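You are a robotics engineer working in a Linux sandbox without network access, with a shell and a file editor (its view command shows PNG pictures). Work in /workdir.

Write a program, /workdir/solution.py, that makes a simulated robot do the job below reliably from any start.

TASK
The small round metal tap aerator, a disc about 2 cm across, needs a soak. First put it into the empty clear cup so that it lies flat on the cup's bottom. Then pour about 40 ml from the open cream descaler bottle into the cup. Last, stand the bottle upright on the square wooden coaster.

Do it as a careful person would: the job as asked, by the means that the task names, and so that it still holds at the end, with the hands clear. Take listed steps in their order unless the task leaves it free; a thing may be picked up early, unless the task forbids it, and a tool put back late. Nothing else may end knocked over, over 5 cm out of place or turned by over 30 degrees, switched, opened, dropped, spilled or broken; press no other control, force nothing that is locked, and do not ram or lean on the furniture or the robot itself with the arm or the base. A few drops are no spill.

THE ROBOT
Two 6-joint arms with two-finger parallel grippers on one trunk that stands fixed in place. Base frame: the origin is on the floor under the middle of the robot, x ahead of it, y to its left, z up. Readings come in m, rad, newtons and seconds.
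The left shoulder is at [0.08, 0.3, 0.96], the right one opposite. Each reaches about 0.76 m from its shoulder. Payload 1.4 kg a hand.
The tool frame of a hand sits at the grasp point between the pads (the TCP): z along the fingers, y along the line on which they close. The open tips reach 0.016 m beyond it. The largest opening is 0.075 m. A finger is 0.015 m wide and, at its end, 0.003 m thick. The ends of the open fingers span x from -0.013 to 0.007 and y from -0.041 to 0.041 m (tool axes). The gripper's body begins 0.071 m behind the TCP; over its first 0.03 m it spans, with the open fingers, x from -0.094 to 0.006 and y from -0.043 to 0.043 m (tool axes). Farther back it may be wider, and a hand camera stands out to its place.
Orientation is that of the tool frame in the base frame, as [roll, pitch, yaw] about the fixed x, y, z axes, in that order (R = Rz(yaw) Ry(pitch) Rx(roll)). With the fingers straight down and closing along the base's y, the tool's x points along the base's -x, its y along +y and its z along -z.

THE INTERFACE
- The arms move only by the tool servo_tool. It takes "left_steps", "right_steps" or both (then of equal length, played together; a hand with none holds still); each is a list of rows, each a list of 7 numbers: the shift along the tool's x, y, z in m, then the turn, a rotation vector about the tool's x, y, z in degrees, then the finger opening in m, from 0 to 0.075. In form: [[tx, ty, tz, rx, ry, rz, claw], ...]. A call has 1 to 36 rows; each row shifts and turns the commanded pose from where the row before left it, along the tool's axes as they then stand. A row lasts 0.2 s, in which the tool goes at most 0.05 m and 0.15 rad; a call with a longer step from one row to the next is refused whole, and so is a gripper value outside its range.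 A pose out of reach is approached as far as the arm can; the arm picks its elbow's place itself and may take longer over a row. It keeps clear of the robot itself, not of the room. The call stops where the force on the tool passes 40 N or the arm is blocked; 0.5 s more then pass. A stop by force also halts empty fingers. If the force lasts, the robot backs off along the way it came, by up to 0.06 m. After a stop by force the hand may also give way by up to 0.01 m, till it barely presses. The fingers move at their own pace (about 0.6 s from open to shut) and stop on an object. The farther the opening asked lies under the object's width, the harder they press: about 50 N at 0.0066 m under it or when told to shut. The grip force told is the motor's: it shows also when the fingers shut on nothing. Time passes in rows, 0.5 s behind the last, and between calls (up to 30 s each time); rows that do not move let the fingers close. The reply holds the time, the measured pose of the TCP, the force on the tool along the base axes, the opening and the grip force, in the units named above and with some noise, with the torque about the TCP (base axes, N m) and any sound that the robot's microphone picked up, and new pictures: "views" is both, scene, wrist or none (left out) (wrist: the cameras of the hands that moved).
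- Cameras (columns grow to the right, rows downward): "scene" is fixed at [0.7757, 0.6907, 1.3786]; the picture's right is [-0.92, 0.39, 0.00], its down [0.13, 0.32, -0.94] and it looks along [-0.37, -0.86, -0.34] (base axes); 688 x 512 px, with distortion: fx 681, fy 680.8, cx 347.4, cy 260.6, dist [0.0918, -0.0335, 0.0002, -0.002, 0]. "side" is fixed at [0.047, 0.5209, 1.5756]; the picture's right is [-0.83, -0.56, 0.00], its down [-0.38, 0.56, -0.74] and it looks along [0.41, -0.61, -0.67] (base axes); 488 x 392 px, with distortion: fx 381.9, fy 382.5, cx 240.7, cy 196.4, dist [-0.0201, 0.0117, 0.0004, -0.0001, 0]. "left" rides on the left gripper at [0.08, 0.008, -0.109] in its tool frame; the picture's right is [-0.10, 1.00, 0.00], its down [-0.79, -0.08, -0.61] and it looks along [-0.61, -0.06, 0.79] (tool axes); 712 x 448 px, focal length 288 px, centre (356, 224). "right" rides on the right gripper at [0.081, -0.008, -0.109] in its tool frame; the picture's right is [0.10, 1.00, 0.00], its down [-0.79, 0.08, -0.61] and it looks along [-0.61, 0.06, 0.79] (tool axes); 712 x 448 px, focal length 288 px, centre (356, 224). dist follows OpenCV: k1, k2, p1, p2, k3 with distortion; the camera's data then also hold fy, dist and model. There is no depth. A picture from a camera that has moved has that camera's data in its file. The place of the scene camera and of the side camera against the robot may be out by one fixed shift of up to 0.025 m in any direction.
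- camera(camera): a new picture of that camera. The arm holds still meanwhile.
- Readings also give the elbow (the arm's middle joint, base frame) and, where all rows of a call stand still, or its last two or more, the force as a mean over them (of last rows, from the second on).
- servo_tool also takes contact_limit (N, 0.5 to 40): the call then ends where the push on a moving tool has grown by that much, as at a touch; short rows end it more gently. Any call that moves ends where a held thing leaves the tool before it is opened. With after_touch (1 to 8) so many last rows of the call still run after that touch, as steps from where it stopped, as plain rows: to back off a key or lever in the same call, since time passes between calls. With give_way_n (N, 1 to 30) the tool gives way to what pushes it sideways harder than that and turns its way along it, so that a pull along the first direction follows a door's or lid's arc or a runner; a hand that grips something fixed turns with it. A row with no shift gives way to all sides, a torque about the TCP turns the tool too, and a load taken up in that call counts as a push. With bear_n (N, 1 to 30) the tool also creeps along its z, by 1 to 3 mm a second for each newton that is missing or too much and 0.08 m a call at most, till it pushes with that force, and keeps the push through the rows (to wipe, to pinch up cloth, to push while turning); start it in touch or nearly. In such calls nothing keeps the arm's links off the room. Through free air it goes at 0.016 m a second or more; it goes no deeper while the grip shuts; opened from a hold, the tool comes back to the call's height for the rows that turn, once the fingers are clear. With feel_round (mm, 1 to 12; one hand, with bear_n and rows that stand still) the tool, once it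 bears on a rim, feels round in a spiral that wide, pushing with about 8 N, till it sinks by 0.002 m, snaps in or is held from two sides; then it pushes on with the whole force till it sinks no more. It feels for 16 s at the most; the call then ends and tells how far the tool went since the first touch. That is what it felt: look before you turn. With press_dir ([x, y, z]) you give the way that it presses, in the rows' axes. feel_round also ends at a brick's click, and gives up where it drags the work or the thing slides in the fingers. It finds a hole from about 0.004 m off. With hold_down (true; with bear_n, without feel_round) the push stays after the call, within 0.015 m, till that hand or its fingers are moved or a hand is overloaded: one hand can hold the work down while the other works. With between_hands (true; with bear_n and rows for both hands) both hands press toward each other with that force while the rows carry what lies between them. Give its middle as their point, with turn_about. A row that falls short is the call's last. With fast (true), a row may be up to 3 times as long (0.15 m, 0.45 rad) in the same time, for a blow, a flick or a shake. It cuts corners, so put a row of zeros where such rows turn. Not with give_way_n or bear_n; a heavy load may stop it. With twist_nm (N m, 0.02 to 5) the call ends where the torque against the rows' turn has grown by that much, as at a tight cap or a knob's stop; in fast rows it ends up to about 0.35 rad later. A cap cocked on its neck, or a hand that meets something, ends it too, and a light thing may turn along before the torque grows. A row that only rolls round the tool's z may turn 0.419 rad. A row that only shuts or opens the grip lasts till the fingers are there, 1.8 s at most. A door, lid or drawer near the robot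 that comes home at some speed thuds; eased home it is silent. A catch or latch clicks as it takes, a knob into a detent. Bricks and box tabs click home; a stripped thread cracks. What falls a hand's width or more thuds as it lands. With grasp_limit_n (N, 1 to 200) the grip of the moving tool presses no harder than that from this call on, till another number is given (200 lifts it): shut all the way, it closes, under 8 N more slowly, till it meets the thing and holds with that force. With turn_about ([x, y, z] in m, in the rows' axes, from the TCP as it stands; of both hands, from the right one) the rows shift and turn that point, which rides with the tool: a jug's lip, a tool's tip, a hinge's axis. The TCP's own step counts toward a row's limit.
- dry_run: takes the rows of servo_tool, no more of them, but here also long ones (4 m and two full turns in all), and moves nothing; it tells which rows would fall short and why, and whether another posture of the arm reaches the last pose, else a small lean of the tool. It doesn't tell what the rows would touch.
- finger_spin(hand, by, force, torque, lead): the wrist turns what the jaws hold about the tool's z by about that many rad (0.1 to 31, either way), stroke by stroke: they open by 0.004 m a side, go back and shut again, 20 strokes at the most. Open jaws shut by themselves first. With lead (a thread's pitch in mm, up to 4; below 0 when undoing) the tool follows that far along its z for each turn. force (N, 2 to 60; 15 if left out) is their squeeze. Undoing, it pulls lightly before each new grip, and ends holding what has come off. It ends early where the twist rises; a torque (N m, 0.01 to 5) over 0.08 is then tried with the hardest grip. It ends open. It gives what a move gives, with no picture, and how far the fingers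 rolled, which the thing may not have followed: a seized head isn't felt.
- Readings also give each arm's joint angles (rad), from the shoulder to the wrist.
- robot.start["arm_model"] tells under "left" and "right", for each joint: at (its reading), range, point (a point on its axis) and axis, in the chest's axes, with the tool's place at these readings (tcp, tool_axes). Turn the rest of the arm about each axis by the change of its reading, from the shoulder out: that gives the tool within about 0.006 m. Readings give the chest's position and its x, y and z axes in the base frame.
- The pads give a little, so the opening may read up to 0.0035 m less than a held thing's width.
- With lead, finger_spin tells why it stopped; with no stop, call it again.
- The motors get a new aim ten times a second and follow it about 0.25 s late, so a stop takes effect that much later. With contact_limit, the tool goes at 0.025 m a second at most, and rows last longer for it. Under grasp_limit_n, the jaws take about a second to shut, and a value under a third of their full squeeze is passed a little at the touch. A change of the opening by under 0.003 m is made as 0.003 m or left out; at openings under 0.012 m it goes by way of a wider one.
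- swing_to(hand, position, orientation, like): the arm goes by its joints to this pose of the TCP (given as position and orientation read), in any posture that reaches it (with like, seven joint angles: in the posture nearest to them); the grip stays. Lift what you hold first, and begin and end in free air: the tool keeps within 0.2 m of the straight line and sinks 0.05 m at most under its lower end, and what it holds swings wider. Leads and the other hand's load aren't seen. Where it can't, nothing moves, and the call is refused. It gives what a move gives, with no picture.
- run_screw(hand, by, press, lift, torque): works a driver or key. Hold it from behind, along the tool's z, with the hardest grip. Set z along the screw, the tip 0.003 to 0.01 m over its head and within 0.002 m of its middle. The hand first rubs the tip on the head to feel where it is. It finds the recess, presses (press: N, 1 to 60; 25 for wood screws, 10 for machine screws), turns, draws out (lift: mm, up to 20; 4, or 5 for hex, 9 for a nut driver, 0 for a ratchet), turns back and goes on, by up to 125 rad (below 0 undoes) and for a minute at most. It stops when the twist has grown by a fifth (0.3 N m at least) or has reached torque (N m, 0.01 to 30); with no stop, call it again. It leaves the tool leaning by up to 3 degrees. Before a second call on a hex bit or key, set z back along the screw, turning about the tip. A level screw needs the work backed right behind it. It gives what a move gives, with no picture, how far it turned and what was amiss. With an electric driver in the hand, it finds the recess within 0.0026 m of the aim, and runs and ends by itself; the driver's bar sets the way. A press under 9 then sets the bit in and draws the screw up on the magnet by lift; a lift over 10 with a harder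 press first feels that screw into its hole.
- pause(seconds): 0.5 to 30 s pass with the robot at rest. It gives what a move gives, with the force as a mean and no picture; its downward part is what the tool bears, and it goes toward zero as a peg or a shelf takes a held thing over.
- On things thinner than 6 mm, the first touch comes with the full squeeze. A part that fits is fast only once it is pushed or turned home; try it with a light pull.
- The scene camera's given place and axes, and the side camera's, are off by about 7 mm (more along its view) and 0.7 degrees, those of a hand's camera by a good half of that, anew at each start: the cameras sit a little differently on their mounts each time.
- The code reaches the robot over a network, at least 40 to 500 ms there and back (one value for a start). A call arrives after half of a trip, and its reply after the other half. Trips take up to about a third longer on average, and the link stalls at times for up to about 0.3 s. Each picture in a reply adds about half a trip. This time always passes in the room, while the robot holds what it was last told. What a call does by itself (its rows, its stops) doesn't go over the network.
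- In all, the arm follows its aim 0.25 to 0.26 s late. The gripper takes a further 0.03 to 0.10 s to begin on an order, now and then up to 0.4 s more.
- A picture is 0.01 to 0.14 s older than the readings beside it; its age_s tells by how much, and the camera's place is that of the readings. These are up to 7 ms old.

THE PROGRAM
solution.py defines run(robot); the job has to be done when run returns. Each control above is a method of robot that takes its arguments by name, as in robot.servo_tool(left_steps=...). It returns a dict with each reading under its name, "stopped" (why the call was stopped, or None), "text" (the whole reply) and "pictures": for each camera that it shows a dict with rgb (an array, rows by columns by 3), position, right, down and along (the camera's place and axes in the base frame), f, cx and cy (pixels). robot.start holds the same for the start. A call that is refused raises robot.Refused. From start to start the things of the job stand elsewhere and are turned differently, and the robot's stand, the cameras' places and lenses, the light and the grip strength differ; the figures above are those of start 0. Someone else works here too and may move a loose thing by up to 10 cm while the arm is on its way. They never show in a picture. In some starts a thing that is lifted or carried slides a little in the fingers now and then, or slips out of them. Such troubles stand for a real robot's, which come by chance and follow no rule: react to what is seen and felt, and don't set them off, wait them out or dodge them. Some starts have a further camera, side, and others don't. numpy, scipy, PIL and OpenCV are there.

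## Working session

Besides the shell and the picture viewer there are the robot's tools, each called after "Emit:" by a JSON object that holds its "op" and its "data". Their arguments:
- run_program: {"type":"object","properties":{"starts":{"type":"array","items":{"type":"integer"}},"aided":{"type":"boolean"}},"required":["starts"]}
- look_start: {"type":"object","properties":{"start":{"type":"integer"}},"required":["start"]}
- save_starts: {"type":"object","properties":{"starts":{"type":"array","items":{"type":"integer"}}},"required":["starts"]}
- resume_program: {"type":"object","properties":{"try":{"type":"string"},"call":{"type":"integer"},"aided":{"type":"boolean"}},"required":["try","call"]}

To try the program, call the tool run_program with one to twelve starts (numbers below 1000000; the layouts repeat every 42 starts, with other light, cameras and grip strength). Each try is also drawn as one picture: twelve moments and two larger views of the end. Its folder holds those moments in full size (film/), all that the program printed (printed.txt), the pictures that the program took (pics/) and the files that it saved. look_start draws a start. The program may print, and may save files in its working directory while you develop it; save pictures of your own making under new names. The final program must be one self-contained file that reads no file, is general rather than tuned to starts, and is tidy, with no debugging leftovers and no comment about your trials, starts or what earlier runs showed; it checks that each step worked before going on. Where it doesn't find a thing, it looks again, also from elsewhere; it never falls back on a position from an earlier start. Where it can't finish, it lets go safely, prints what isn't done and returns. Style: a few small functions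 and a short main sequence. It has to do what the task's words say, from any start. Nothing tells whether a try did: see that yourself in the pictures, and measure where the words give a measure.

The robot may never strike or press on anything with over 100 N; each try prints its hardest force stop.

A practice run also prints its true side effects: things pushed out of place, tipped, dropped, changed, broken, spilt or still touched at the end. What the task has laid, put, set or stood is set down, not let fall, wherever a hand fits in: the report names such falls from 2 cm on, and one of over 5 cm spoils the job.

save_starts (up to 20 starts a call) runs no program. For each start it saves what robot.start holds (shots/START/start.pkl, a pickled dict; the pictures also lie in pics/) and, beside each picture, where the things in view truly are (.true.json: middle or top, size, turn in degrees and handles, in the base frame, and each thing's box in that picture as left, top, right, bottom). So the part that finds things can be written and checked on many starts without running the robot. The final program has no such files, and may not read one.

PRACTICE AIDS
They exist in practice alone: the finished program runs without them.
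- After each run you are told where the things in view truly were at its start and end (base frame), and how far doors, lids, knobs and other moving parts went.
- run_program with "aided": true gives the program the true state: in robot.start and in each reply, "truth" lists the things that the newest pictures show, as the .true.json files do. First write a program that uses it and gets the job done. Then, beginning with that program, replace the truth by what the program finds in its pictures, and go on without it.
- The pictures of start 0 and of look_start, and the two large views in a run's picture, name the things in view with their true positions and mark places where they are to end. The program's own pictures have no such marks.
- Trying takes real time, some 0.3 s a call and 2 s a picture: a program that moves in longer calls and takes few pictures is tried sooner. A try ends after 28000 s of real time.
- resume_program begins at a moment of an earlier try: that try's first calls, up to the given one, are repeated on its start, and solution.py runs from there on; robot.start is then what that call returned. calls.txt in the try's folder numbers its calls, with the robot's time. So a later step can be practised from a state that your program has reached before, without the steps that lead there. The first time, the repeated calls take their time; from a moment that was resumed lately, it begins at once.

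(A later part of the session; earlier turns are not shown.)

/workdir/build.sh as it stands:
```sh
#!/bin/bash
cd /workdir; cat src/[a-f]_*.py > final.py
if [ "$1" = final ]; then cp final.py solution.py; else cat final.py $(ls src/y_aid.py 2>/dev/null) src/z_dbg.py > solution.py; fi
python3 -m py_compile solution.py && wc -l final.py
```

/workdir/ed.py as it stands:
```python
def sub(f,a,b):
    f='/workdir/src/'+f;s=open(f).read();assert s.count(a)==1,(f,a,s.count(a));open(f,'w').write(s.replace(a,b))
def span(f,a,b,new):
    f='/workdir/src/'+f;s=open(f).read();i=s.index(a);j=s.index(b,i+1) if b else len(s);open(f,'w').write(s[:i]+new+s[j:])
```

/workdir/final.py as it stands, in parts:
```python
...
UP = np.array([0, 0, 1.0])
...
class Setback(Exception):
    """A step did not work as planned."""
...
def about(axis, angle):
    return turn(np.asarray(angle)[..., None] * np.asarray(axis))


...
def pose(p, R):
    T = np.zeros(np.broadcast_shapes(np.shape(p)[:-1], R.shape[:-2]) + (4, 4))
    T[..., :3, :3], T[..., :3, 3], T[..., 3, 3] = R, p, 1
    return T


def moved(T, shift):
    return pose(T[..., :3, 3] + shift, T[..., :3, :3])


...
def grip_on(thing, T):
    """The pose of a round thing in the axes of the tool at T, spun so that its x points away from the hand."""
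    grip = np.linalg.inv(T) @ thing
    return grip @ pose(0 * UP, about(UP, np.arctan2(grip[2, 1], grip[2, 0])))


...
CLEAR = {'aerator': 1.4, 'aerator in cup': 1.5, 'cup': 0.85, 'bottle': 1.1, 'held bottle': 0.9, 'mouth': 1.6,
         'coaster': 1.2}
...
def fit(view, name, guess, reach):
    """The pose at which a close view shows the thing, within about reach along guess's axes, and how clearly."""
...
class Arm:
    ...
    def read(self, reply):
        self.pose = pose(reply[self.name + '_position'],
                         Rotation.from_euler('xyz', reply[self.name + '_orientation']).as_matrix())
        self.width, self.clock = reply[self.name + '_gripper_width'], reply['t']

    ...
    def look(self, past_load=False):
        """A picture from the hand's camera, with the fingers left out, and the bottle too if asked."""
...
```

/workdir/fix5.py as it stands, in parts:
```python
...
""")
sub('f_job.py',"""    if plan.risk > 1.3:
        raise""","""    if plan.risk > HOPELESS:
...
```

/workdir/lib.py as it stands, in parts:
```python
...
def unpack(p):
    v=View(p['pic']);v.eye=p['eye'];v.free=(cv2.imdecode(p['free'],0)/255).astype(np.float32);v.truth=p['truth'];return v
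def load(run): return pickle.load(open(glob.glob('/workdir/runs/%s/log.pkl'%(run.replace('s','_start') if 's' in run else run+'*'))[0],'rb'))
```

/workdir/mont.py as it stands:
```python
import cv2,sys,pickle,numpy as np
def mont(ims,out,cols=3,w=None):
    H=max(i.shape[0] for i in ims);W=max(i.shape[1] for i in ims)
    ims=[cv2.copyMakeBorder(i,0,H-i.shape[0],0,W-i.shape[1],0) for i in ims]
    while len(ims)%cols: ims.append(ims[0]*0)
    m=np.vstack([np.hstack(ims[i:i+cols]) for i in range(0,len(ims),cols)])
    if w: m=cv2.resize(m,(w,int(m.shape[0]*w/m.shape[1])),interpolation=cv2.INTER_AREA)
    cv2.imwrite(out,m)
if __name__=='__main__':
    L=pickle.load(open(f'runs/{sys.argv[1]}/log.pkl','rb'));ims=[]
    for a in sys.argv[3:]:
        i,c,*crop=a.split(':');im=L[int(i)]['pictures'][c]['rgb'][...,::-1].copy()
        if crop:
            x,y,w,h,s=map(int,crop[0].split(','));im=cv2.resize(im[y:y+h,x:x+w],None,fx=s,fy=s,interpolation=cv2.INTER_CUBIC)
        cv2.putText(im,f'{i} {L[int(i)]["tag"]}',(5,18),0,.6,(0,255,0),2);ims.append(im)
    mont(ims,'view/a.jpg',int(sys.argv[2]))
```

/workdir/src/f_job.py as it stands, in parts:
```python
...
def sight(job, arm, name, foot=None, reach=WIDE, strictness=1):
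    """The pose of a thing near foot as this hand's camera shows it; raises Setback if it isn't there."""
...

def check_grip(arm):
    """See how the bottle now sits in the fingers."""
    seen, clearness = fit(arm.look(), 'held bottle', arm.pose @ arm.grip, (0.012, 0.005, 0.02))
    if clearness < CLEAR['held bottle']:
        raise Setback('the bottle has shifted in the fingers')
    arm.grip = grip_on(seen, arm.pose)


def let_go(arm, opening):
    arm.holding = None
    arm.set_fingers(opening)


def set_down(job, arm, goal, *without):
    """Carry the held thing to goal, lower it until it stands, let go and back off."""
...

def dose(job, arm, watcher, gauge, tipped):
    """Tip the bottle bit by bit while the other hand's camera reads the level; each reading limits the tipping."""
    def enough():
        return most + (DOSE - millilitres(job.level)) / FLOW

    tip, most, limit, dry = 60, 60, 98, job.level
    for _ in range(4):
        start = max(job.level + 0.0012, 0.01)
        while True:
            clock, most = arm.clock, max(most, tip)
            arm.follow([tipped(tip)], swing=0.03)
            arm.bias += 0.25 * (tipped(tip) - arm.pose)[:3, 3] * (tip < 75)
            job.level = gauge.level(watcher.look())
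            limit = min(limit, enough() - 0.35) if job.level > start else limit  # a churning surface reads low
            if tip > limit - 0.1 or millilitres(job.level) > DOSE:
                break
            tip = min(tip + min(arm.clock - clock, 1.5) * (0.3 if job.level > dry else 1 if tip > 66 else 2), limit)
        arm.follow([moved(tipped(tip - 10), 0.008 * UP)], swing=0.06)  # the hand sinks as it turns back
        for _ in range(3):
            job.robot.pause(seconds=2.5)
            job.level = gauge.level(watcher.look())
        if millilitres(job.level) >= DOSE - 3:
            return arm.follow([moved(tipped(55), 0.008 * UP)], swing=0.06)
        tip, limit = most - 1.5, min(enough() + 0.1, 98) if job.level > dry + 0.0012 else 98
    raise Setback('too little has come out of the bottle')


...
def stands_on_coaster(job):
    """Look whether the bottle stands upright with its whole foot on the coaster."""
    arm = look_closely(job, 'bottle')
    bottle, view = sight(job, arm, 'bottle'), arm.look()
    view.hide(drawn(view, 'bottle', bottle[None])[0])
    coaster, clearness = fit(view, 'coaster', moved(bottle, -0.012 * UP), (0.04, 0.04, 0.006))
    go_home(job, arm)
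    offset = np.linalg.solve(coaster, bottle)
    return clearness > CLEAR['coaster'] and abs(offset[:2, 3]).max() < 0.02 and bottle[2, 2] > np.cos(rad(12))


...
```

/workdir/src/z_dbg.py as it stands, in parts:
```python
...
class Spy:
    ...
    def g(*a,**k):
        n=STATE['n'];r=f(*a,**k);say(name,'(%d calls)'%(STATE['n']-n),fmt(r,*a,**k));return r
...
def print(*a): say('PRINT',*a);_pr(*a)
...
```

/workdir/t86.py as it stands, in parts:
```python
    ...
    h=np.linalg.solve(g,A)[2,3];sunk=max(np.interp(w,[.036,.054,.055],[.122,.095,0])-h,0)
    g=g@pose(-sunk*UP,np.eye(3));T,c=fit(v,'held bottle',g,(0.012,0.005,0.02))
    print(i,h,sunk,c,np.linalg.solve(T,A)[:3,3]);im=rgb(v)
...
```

View /workdir/view/a.jpg

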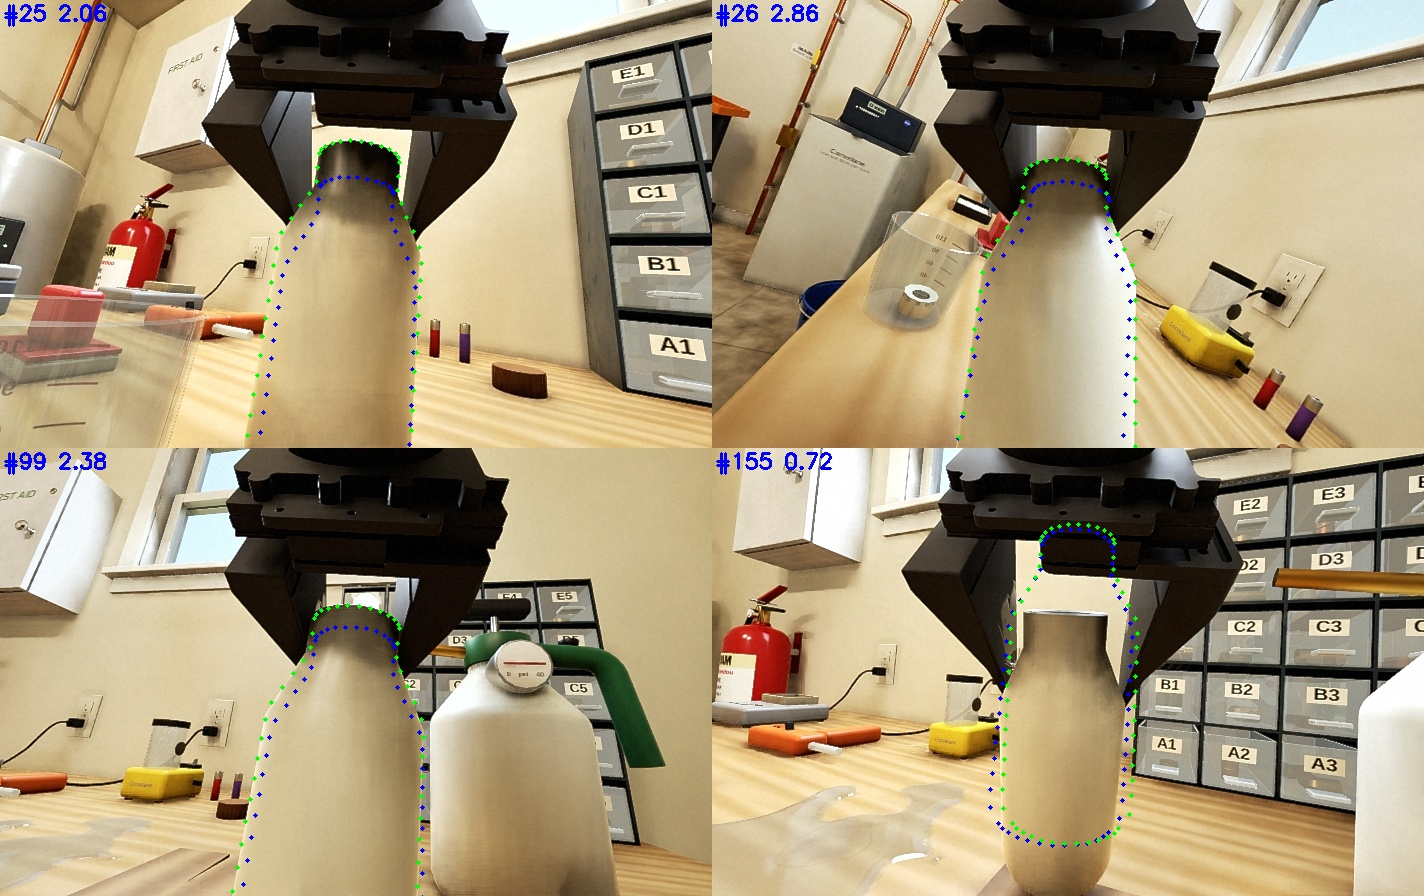

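```bash
cd /workdir; cat > t87.py <<'E'
from lib import *
files=sorted(glob.glob('runs/06[23]*/log.pkl'))[int(sys.argv[1])::2]
for f in files:
    for i,e in enumerate(pickle.load(open(f,'rb'))):
        if e['kind']=='fit' and e['name']=='held bottle' and e['c']<2.5:
            v=unpack(e['view']);A=min(e['arms'].values(),key=lambda A:np.linalg.norm((A-e['guess'])[:3,3]));g=np.linalg.solve(A,e['guess']);o=[]
            for sunk,piv in((.025,0),(.025,-.25),(.025,.25)):
                T,c=fit(v,'held bottle',A@pose(0*UP,about([0,1,0],piv))@g@pose(-sunk*UP,np.eye(3)),(0.012,0.005,0.02))
                o.append('%.1f h%d t%d'%(c,np.linalg.solve(T,A)[2,3]*1e3,np.degrees(np.arctan2(np.linalg.solve(A,T)[2,2],-np.linalg.solve(A,T)[0,2]))))
            G=np.linalg.solve(A,e['T'])
            print(f[5:17].replace('_start','s').strip('/l'),i,'%.1f h%d t%d |'%(e['c'],np.linalg.solve(e['T'],A)[2,3]*1e3,np.degrees(np.arctan2(G[2,2],-G[0,2]))),' | '.join(o),'<<' if max(float(x.split()[0]) for x in o)>e['c']+.1 else '',flush=True)
E
time (timeout 400 python3 t87.py 0 > /tmp/o0 & timeout 400 python3 t87.py 1 > /tmp/o1; wait); sort /tmp/o0 /tmp/o1
```

```text
062s32 18 1.2 h58 t-23 | 1.4 h83 t-24 | 1.0 h89 t-40 | 1.1 h83 t-13 <<
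062s32 57 1.6 h63 t-22 | 1.3 h82 t-22 | 1.1 h84 t-32 | 1.0 h76 t-11 
062s33 58 2.4 h71 t-20 | 1.4 h89 t-22 | 1.2 h89 t-30 | 1.3 h87 t-15 
062s33 95 2.4 h71 t-20 | 1.3 h89 t-20 | 2.1 h72 t-30 | 1.3 h89 t-11 
062s34 87 1.3 h64 t-30 | 0.8 h87 t-24 | 1.6 h72 t-40 | 0.6 h88 t-13 <<
062s37 18 1.7 h64 t-25 | 1.3 h104 t-21 | 1.1 h103 t-35 | 0.8 h85 t-6 
062s37 19 1.6 h67 t-26 | 1.4 h86 t-30 | 1.3 h89 t-38 | 1.0 h93 t-9 
062s37 69 1.4 h65 t-24 | 1.3 h88 t-32 | 1.2 h89 t-36 | 0.8 h93 t-10 
062s39 34 1.3 h68 t-29 | 1.1 h87 t-31 | 1.4 h88 t-41 | 1.0 h82 t-18 <<
062s39 71 1.3 h63 t-27 | 1.3 h84 t-30 | 1.2 h85 t-39 | 0.8 h95 t-14 
062s40 36 1.8 h78 t-18 | 1.3 h111 t-20 | 1.1 h105 t-34 | 1.3 h108 t-9 
062s40 37 1.3 h80 t-22 | 1.1 h108 t-18 | 1.5 h104 t-31 | 0.9 h110 t-1 <<
062s41 10 2.1 h128 t-4 | 0.4 h149 t-6 | 0.2 h152 t-15 | 1.7 h145 t5 
062s41 48 2.3 h75 t-18 | 2.2 h80 t-20 | 1.3 h101 t-31 | 1.2 h97 t-14 
062s41 81 2.2 h63 t-25 | 1.2 h86 t-32 | 1.3 h87 t-36 | 0.7 h98 t-8 
063s100 41 2.0 h70 t-29 | 1.5 h87 t-24 | 1.4 h85 t-31 | 1.1 h88 t-17 
063s100 42 2.0 h70 t-23 | 1.7 h90 t-26 | 1.3 h90 t-38 | 1.7 h84 t-19 
063s100 69 1.7 h64 t-26 | 1.4 h89 t-34 | 1.5 h89 t-39 | 0.8 h94 t-11 
063s101 104 1.4 h71 t-30 | 1.2 h89 t-33 | 1.1 h86 t-44 | 1.0 h91 t-14 
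063s101 105 1.8 h67 t-26 | 1.7 h89 t-33 | 1.3 h90 t-39 | 1.4 h87 t-21 
063s101 137 1.6 h69 t-28 | 1.4 h88 t-30 | 1.5 h90 t-39 | 0.9 h94 t-13 
063s101 146 1.2 h57 t-30 | 1.0 h74 t-33 | 0.9 h76 t-39 | 1.1 h82 t-15 
063s101 155 0.7 h62 t-35 | 1.7 h98 t-36 | 2.7 h97 t-49 | 1.1 h100 t-16 <<
063s101 25 1.5 h81 t-21 | 1.7 h92 t-20 | 1.6 h91 t-33 | 1.6 h89 t-14 <<
063s101 26 1.8 h83 t-17 | 2.9 h110 t-22 | 2.0 h102 t-31 | 2.2 h107 t-10 <<
063s101 99 1.4 h84 t-15 | 2.2 h110 t-17 | 2.0 h105 t-31 | 1.6 h113 t-5 <<
063s102 50 2.0 h66 t-18 | 1.4 h80 t-18 | 1.6 h79 t-28 | 1.1 h87 t-6 
063s102 51 1.9 h67 t-18 | 1.4 h82 t-21 | 1.1 h93 t-27 | 0.9 h91 t-1 
063s102 87 1.8 h66 t-20 | 1.2 h86 t-21 | 1.1 h92 t-31 | 0.8 h96 t-6 
063s103 37 2.4 h75 t-23 | 2.4 h75 t-23 | 1.8 h86 t-33 | 1.4 h94 t-10 
063s103 71 2.1 h76 t-22 | 1.8 h85 t-22 | 1.6 h89 t-30 | 0.9 h101 t-4 
063s103 78 1.9 h66 t-29 | 1.8 h84 t-34 | 1.5 h83 t-39 | 1.0 h90 t-22 
063s104 48 2.2 h70 t-21 | 1.6 h97 t-19 | 1.2 h98 t-38 | 1.3 h96 t-7 
063s104 49 1.8 h72 t-21 | 1.7 h85 t-22 | 1.4 h96 t-32 | 1.2 h91 t-7 
063s106 37 1.5 h68 t-27 | 1.2 h88 t-27 | 1.3 h91 t-36 | 1.2 h85 t-15 
063s106 38 2.0 h64 t-23 | 1.6 h87 t-27 | 1.4 h89 t-35 | 1.6 h85 t-17 
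063s106 71 1.6 h64 t-23 | 1.2 h87 t-27 | 1.2 h89 t-39 | 0.8 h88 t-11 
063s119 45 2.3 h87 t-14 | 1.6 h113 t-13 | 1.4 h110 t-30 | 1.1 h110 t0 
063s120 50 2.5 h63 t-17 | 1.5 h84 t-21 | 1.2 h84 t-32 | 1.5 h93 t-8 
real	0m37.518s
user	1m1.592s
sys	0m1.628s
```

```bash
cd /workdir; cp -r src src_bak_0215; cat > fix6.py <<'E'
from ed import *
span('f_job.py',"def check_grip(","def let_go(",'''def check_grip(arm):
    """See how the bottle now sits in the fingers; that it has slid far down or swung needs a clearer picture."""
    view, fits = arm.look(), []
    for slid, swung in ((0, 0), (0.025, 0), (0.025, -0.25), (0.025, 0.25)):
        guess = arm.pose @ pose(0 * UP, about([0, 1, 0], swung)) @ arm.grip @ pose(-slid * UP, np.eye(3))
        seen, clearness = fit(view, 'held bottle', guess, (0.012, 0.005, 0.02))
        fits.append((seen, clearness - 20 * slid))
    seen, clearness = max(fits, key=lambda found: found[1])
    if clearness < CLEAR['held bottle']:
        raise Setback('the bottle has shifted in the fingers')
    arm.grip = grip_on(seen, arm.pose)


''')
sub('f_job.py','''def dose(job, arm, watcher, gauge, tipped):
''','''def check_width(arm):
    """Fingers that have closed on the bottle's shoulder or neck would be in the way of the stream."""
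    if arm.width < 0.05:
        raise Setback('the bottle has slid down in the fingers')


def dose(job, arm, watcher, gauge, tipped):
''')
sub('f_job.py','''            clock, most = arm.clock, max(most, tip)
''','''            check_width(arm)
            clock, most = arm.clock, max(most, tip)
''')
sub('f_job.py','''    check_grip(arm)
    pour, watch = plan_watched_pour''','''    check_grip(arm)
    check_width(arm)
    pour, watch = plan_watched_pour''')
sub('f_job.py','''    check_grip(arm)
    cup = (sight(job, arm, 'cup')''','''    check_grip(arm)
    check_width(arm)
    cup = (sight(job, arm, 'cup')''')
sub('f_job.py',"moved(bottle, -0.012 * UP), (0.04, 0.04, 0.006))","moved(bottle, -0.012 * UP), (0.02, 0.02, 0.006))")
E
python3 fix6.py; ./build.sh; awk 'length>120' final.py | wc -l; python3 -c "import ast;ast.parse(open('solution.py').read())"
```

```text
1389 final.py
0
```

Emit:
{"op": "resume_program", "data": {"try": "063_start101", "call": 105}}

```text
start 101: the program ran to its end; ended at 480 s after 146 calls; force stops 0; side effects: none; picture: runs/064_start101/film.png
truly, at the start (base frame, m): tap aerator middle [0.712, 0.198, 0.906], turned -109.0 degrees; dosing cup middle [0.542, 0.068, 0.93], turned 163.0 degrees; descaler bottle middle [0.638, 0.047, 0.965], turned 130.0 degrees; split wooden coaster middle [0.633, -0.136, 0.906], turned -177.0 degrees; paint pad middle [0.613, 0.27, 0.927], turned -90.0 degrees; touch-up paint tray middle [0.58, 0.46, 0.91], turned -90.0 degrees; right tool drawer middle [0.686, -0.23, 0.761], slid to 0.0 (shut 0.0, open 0.336); pressure sprayer middle [0.713, -0.351, 1.006], turned -90.0 degrees; left tool drawer middle [0.686, 0.43, 0.761], slid to 0.0 (shut 0.0, open 0.336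); trimmer battery middle [0.63, 0.6, 0.932], turned -90.0 degrees; sprayer thumb trigger middle [0.713, -0.412, 1.105], slid to -0.0 (shut 0.0, open 0.003); sprayer vent key middle [0.759, -0.35, 1.056], slid to -0.0 (shut 0.0, open 0.003); glue gun middle [0.819, 0.35, 0.915], turned -90.0 degrees; sprayer pump handle middle [0.713, -0.35, 1.141], slid to -0.0 (shut 0.0, open 0.09); soap bar middle [0.269, -0.686, 0.973], turned 179.0 degrees; soap bar middle [0.266, -0.686, 1.0], turned -177.0 degrees
truly, at the end (base frame, m): tap aerator middle [0.547, 0.066, 0.91], turned -131.0 degrees; dosing cup middle [0.542, 0.068, 0.93], turned 163.0 degrees; descaler bottle middle [0.646, -0.139, 0.977], turned 123.0 degrees; split wooden coaster middle [0.633, -0.136, 0.906], turned -177.0 degrees; soap bar middle [0.266, -0.686, 1.0], turned -177.0 degrees; paint pad middle [0.613, 0.27, 0.927], turned -90.0 degrees; touch-up paint tray middle [0.58, 0.46, 0.91], turned -90.0 degrees; soap bar middle [0.269, -0.686, 0.973], turned 179.0 degrees; toothpaste tube middle [0.146, -0.677, 1.03], turned -179.0 degrees; sprayer pump handle middle [0.713, -0.35, 1.141], slid to -0.0 (shut 0.0, open 0.09); sprayer thumb trigger middle [0.713, -0.412, 1.105], slid to -0.0 (shut 0.0, open 0.003); pressure sprayer middle [0.713, -0.351, 1.006], turned -90.0 degrees; toothpaste tube middle [0.14, -0.723, 1.03], turned -176.0 degrees; shampoo bottle middle [0.032, -0.678, 1.061], turned -175.0 degrees
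truly, parts that move: right tool drawer slides from 0 (shut) to 336 (open) mm: 0 at the start, 0 to 0 on the way, 0 at the end; left tool drawer slides from 0 (shut) to 336 (open) mm: 0 at the start, 0 to 0 on the way, 0 at the end; sprayer thumb trigger slides from 0 (shut) to 3 (open) mm: -0 at the start, -0 to -0 on the way, -0 at the end; sprayer vent key slides from 0 (shut) to 3 (open) mm: -0 at the start, -0 to -0 on the way, -0 at the end; sprayer pump handle slides from 0 (shut) to 90 (open) mm: -0 at the start, -0 to -0 on the way, -0 at the end; glue gun trigger slides from 0 (shut) to 14 (open) mm: -0 at the start, -0 to -0 on the way, -0 at the end; lantern switch turns from 0 (shut) to 40 (open) degrees: 0 at the start, 0 to 0 on the way, 0 at the end; glue gun switch turns from 0 (shut) to 40 (open) degrees: -0 at the start, -0 to -0 on the way, -0 at the end
The cup holds about 46 ml.
```

```bash
cd /workdir; grep -E "held|check_grip|take |set_fingers.*0.000 ->|PRINT|stands_on|lip_e|touch_down" runs/064_start101/out.txt | cut -c1-150; grep level runs/064_start101/out.txt | tail -22 | cut -c1-90; grep -E "level|lip_e|check_grip" runs/063_start105/out.txt | cut -c1-100 | sed -n '1,5p;18,45p'
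```

```text
 13 246.5 set_fingers (1 calls) right 0.000 -> 0.0000
 18 261.1 prepare (0 calls) risk 0.32 side -1 take [0.648 0.044 0.967] 30/70 put None
 29 289.3 set_fingers (1 calls) right 0.000 -> 0.0575
 32 292.9 take (14 calls) bottle grip [60.2  0.  23. ]
 33 292.9 fit#13 held bottle 2.07 moved [ -7.2  -2.6 -15.1] lean [-0.5 -0.8] 
 33 292.9 fit#14 held bottle 1.73 moved [-5.9 -1.7  6.1] lean [ 2.5 -0. ] 
 33 292.9 fit#15 held bottle 1.36 moved [-8.9 -6.6 -0.5] lean [-9.6 -5. ] 
 33 292.9 fit#16 held bottle 1.45 moved [2.8 5.5 3.3] lean [7.4 1.8] 
 33 292.9 check_grip (1 calls) grip [77.1  1.5 22.1] [ -0.8 -24.2]
 39 306.7 fit#17 held bottle 2.54 moved [ 1.   0.3 -2.2] lean [-12.6  24.1] 
 39 306.7 fit#18 held bottle 2.36 moved [-3.  10.  15.4] lean [-13.   23.6] 
 39 306.7 fit#19 held bottle 1.35 moved [-2.6 -5.   7.5] lean [-19.3  16.2] 
 39 306.7 fit#20 held bottle 1.46 moved [-1.3  9.5  2.5] lean [-5.7 31.1] 
 39 306.7 check_grip (1 calls) grip [78.3  1.7 24.2] [ -0.8 -25.7]
 43 318.6 set_fingers (1 calls) left 0.000 -> 0.0000
 47 324.9 lip_error (0 calls) [-2.5 -0.5 -1. ]
112 398.7 PRINT The cup holds about 46 ml.
121 427.5 fit#56 held bottle 1.85 moved [ 6.5  0.9 -1. ] lean [-1.7 -0.9] 
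121 427.5 fit#57 held bottle 1.18 moved [7.2 0.8 8.4] lean [-1.4 -0.7] 
121 427.5 fit#58 held bottle 1.73 moved [-10.8  -4.4  15.5] lean [-9.5 -2.6] 
121 427.5 fit#59 held bottle 0.93 moved [ 1.9  6.1 -0.6] lean [14.1 -0.5] 
121 427.5 check_grip (1 calls) grip [76.1  0.7 30.4] [ -1.  -30.5]
135 449.1 touch_down (12 calls) right err [ 6.5  1.7 -7.2] bias [ 3.2  1.9 -4.5]
141 464.1 set_fingers (1 calls) right 0.000 -> 0.0000
146 479.5 stands_on_coaster (6 calls) (np.True_, [None, None])
 67 345.9 level#32 4.0 mm 0.0 ml None None ['76.30', '75.01']
 69 347.3 level#33 4.0 mm 0.0 ml None None ['77.70', '76.42']
 71 348.8 level#34 4.0 mm 0.0 ml None None ['79.10', '78.00']
 73 350.1 level#35 4.5 mm 0.9 ml None None ['80.60', '79.75']
 75 351.6 level#36 16.0 mm 22.3 ml None None ['80.99', '79.75']
 77 353.0 level#37 16.0 mm 22.3 ml None None ['81.44', '80.45']
 79 354.4 level#38 16.5 mm 23.3 ml None None ['81.86', '80.92']
 81 355.8 level#39 17.0 mm 24.3 ml None None ['82.28', '80.96']
 83 357.2 level#40 19.0 mm 28.2 ml None None ['82.50', '81.43']
 86 363.1 level#41 19.5 mm 29.2 ml None None ['72.50', '72.45']
 88 366.8 level#42 19.5 mm 29.2 ml None None ['72.50', '72.45']
 90 370.6 level#43 19.0 mm 28.2 ml None None ['72.50', '72.45']
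 92 373.6 level#44 19.5 mm 29.2 ml None None ['81.00', '80.09']
 94 375.0 level#45 19.5 mm 29.2 ml None None ['81.45', '80.09']
 96 376.4 level#46 19.5 mm 29.2 ml None None ['81.87', '80.90']
 98 377.9 level#47 19.5 mm 29.2 ml None None ['82.29', '81.01']
100 379.3 level#48 19.5 mm 29.2 ml None None ['82.74', '81.75']
102 380.7 level#49 20.0 mm 30.2 ml None None ['83.16', '82.21']
104 382.1 level#50 23.5 mm 37.2 ml None None ['83.58', '82.73']
107 388.0 level#51 28.0 mm 46.5 ml None None ['73.58', '73.60']
109 391.8 level#52 28.0 mm 46.5 ml None None ['73.58', '73.60']
111 395.5 level#53 28.0 mm 46.5 ml None None ['73.58', '73.60']
 67 152.6 check_grip (1 calls) grip [107.8   1.2  65.3] [ -0.6 -30.5]
262 526.1 check_grip (1 calls) grip [83.8  2.5 26.3] [ -1.3 -18.5]
267 537.7 check_grip (1 calls) grip [84.   2.6 33.8] [ -1.6 -24. ]
279 561.0 lip_error (0 calls) [0. 0. 0.]
286 571.8 level#59 4.0 mm 0.0 ml None None ['60.00', '59.33']
312 594.4 level#72 8.0 mm 7.2 ml None None ['80.85', '79.99']
314 596.1 level#73 4.0 mm 0.0 ml None None ['81.30', '80.82']
316 597.8 level#74 21.5 mm 33.2 ml None None ['82.80', '82.14']
318 599.5 level#75 22.0 mm 34.2 ml None None ['83.17', '82.75']
321 604.6 level#76 26.5 mm 43.4 ml None None ['73.17', '73.76']
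323 607.8 level#77 26.5 mm 43.4 ml None None ['73.17', '73.76']
325 610.9 level#78 26.5 mm 43.4 ml None None ['73.17', '73.76']
336 639.9 check_grip (1 calls) grip [82.9  1.6 47.7] [ -0.5 -30.9]
```

```bash
cd /workdir; for d in runs/063_* runs/064_*; do echo $d $(wc -l < $d/calls.txt) $(stat -c %y $d/solution.py $d/pics/$(ls $d/pics | head -1) $d/out.txt $d/film.png | cut -c12-19) $(ls $d/pics | wc -l); done; ./build.sh final; cmp final.py solution.py && echo same; python3 - <<'E'
import ast,builtins,re
src=open('/workdir/solution.py').read();t=ast.parse(src)
defs={n.name for n in ast.walk(t) if isinstance(n,(ast.FunctionDef,ast.ClassDef))}
stored={n.id for n in ast.walk(t) if isinstance(n,ast.Name) and isinstance(n.ctx,ast.Store)}|{a.arg for n in ast.walk(t) if isinstance(n,ast.arguments) for a in n.args+n.kwonlyargs+[x for x in(n.vararg,n.kwarg) if x]}|{(a.asname or a.name) for n in ast.walk(t) if isinstance(n,(ast.Import,ast.ImportFrom)) for a in n.names}|{n.name for n in ast.walk(t) if isinstance(n,ast.ExceptHandler)}
used={n.id for n in ast.walk(t) if isinstance(n,ast.Name) and isinstance(n.ctx,ast.Load)}|{n.attr for n in ast.walk(t) if isinstance(n,ast.Attribute)}
print('undefined',{n.id for n in ast.walk(t) if isinstance(n,ast.Name)}-defs-stored-set(dir(builtins)))
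print('unused',defs-used,{x for x in stored if x.isupper()}-used)
print([l for l in src.split('\n') if re.search(r'open\(|truth|pickle|trial|start \d|debug',l)])
E
sed -n '/^def check_grip/,/^def let_go/p;/^def check_width/,/^def stands_on/p' solution.py
```

```text
runs/063_start100 340 00:17:20 00:00:00 01:13:02 00:00:00 162
runs/063_start101 699 00:18:18 00:00:00 02:07:13 00:00:00 504
runs/063_start102 307 00:17:16 00:00:00 00:42:01 00:00:00 202
runs/063_start103 289 00:19:17 00:00:00 00:48:26 00:00:00 192
runs/063_start104 363 00:19:11 00:00:00 01:03:12 00:00:00 242
runs/063_start105 356 00:17:20 00:00:00 01:09:46 00:00:00 218
runs/063_start106 253 00:17:19 00:00:00 00:40:36 00:00:00 170
runs/063_start107 223 00:18:24 00:00:00 00:37:46 00:00:00 156
runs/063_start119 339 00:18:24 00:00:00 01:05:40 00:00:00 168
runs/063_start120 285 00:18:22 00:00:00 00:42:10 00:00:00 196
runs/064_start101 251 02:18:03 00:00:00 02:45:42 00:00:00 100
1389 final.py
same
undefined set()
unused {'run', '__init__'} set()
[]
def check_grip(arm):
    """See how the bottle now sits in the fingers; that it has slid far down or swung needs a clearer picture."""
    view, fits = arm.look(), []
    for slid, swung in ((0, 0), (0.025, 0), (0.025, -0.25), (0.025, 0.25)):
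        guess = arm.pose @ pose(0 * UP, about([0, 1, 0], swung)) @ arm.grip @ pose(-slid * UP, np.eye(3))
        seen, clearness = fit(view, 'held bottle', guess, (0.012, 0.005, 0.02))
        fits.append((seen, clearness - 20 * slid))
    seen, clearness = max(fits, key=lambda found: found[1])
    if clearness < CLEAR['held bottle']:
        raise Setback('the bottle has shifted in the fingers')
    arm.grip = grip_on(seen, arm.pose)


def let_go(arm, opening):
def check_width(arm):
    """Fingers that have closed on the bottle's shoulder or neck would be in the way of the stream."""
    if arm.width < 0.05:
        raise Setback('the bottle has slid down in the fingers')


def dose(job, arm, watcher, gauge, tipped):
    """Tip the bottle bit by bit while the other hand's camera reads the level; each reading limits the tipping."""
    def enough():
        return most + (DOSE - millilitres(job.level)) / FLOW

    tip, most, limit, dry = 60, 60, 98, job.level
    for _ in range(4):
        start = max(job.level + 0.0012, 0.01)
        while True:
            check_width(arm)
            clock, most = arm.clock, max(most, tip)
            arm.follow([tipped(tip)], swing=0.03)
            arm.bias += 0.25 * (tipped(tip) - arm.pose)[:3, 3] * (tip < 75)
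            job.level = gauge.level(watcher.look())
            limit = min(limit, enough() - 0.35) if job.level > start else limit  # a churning surface reads low
            if tip > limit - 0.1 or millilitres(job.level) > DOSE:
                break
            tip = min(tip + min(arm.clock - clock, 1.5) * (0.3 if job.level > dry else 1 if tip > 66 else 2), limit)
        arm.follow([moved(tipped(tip - 10), 0.008 * UP)], swing=0.06)  # the hand sinks as it turns back
        for _ in range(3):
            job.robot.pause(seconds=2.5)
            job.level = gauge.level(watcher.look())
        if millilitres(job.level) >= DOSE - 3:
            return arm.follow([moved(tipped(55), 0.008 * UP)], swing=0.06)
        tip, limit = most - 1.5, min(enough() + 0.1, 98) if job.level > dry + 0.0012 else 98
    raise Setback('too little has come out of the bottle')


def pour_descaler(job):
    if millilitres(job.level) >= DOSE - 3:
        return
    arm = with_bottle(job, lambda arm: pours(job.places, arm.side, arm.grip)[0].risk < 0.85)
    if not arm:
        prepare(job, ['bottle'], plan_pouring)
        arm = take(job, 'bottle', BODY, plan_pouring(job.places, watched=True))
    check_grip(arm)
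    check_width(arm)
    pour, watch = plan_watched_pour(job.places, arm.side, arm.grip)
    cup, watcher = job.places['cup'] + DROOP * UP, job.arms[watch.side]

    def tipped(tip):
        return pour_poses(cup, arm.grip, pour.yaw, pour.swing, np.array(tip))

    arm.travel(tipped(0), job.posts(arm))
    arm.follow([tipped(15)], 0.01, 0.06)
    arm.settle(tipped(30), 0.006, 0.01)
    check_grip(arm)
    check_width(arm)
    cup = (sight(job, arm, 'cup') @ [0, 0, 0.06, 1])[:3] - 0.06 * UP
    arm.follow([tipped(42)], 0.01, 0.06)
    arm.settle(tipped(55), 0.004, 0.01)
    watcher.set_fingers(0)
    watcher.travel(watch.put, job.posts(watcher))
    job.robot.pause(seconds=2)
    seen, view = sight(job, watcher, 'cup'), watcher.look()
    cup = cup - lip_error(view, arm.pose @ arm.grip, cup, seen)
    arm.settle(tipped(55), 0.004, 0.01)
    dose(job, arm, watcher, Gauge(view, seen, job.level), tipped)
    print(f'The cup holds about {millilitres(job.level):.0f} ml.')
    go_home(job, watcher)
    arm.follow([tipped(tip) for tip in (42, 30, 15, 0)], 0.01, 0.06)


def stands_on_coaster(job):
```

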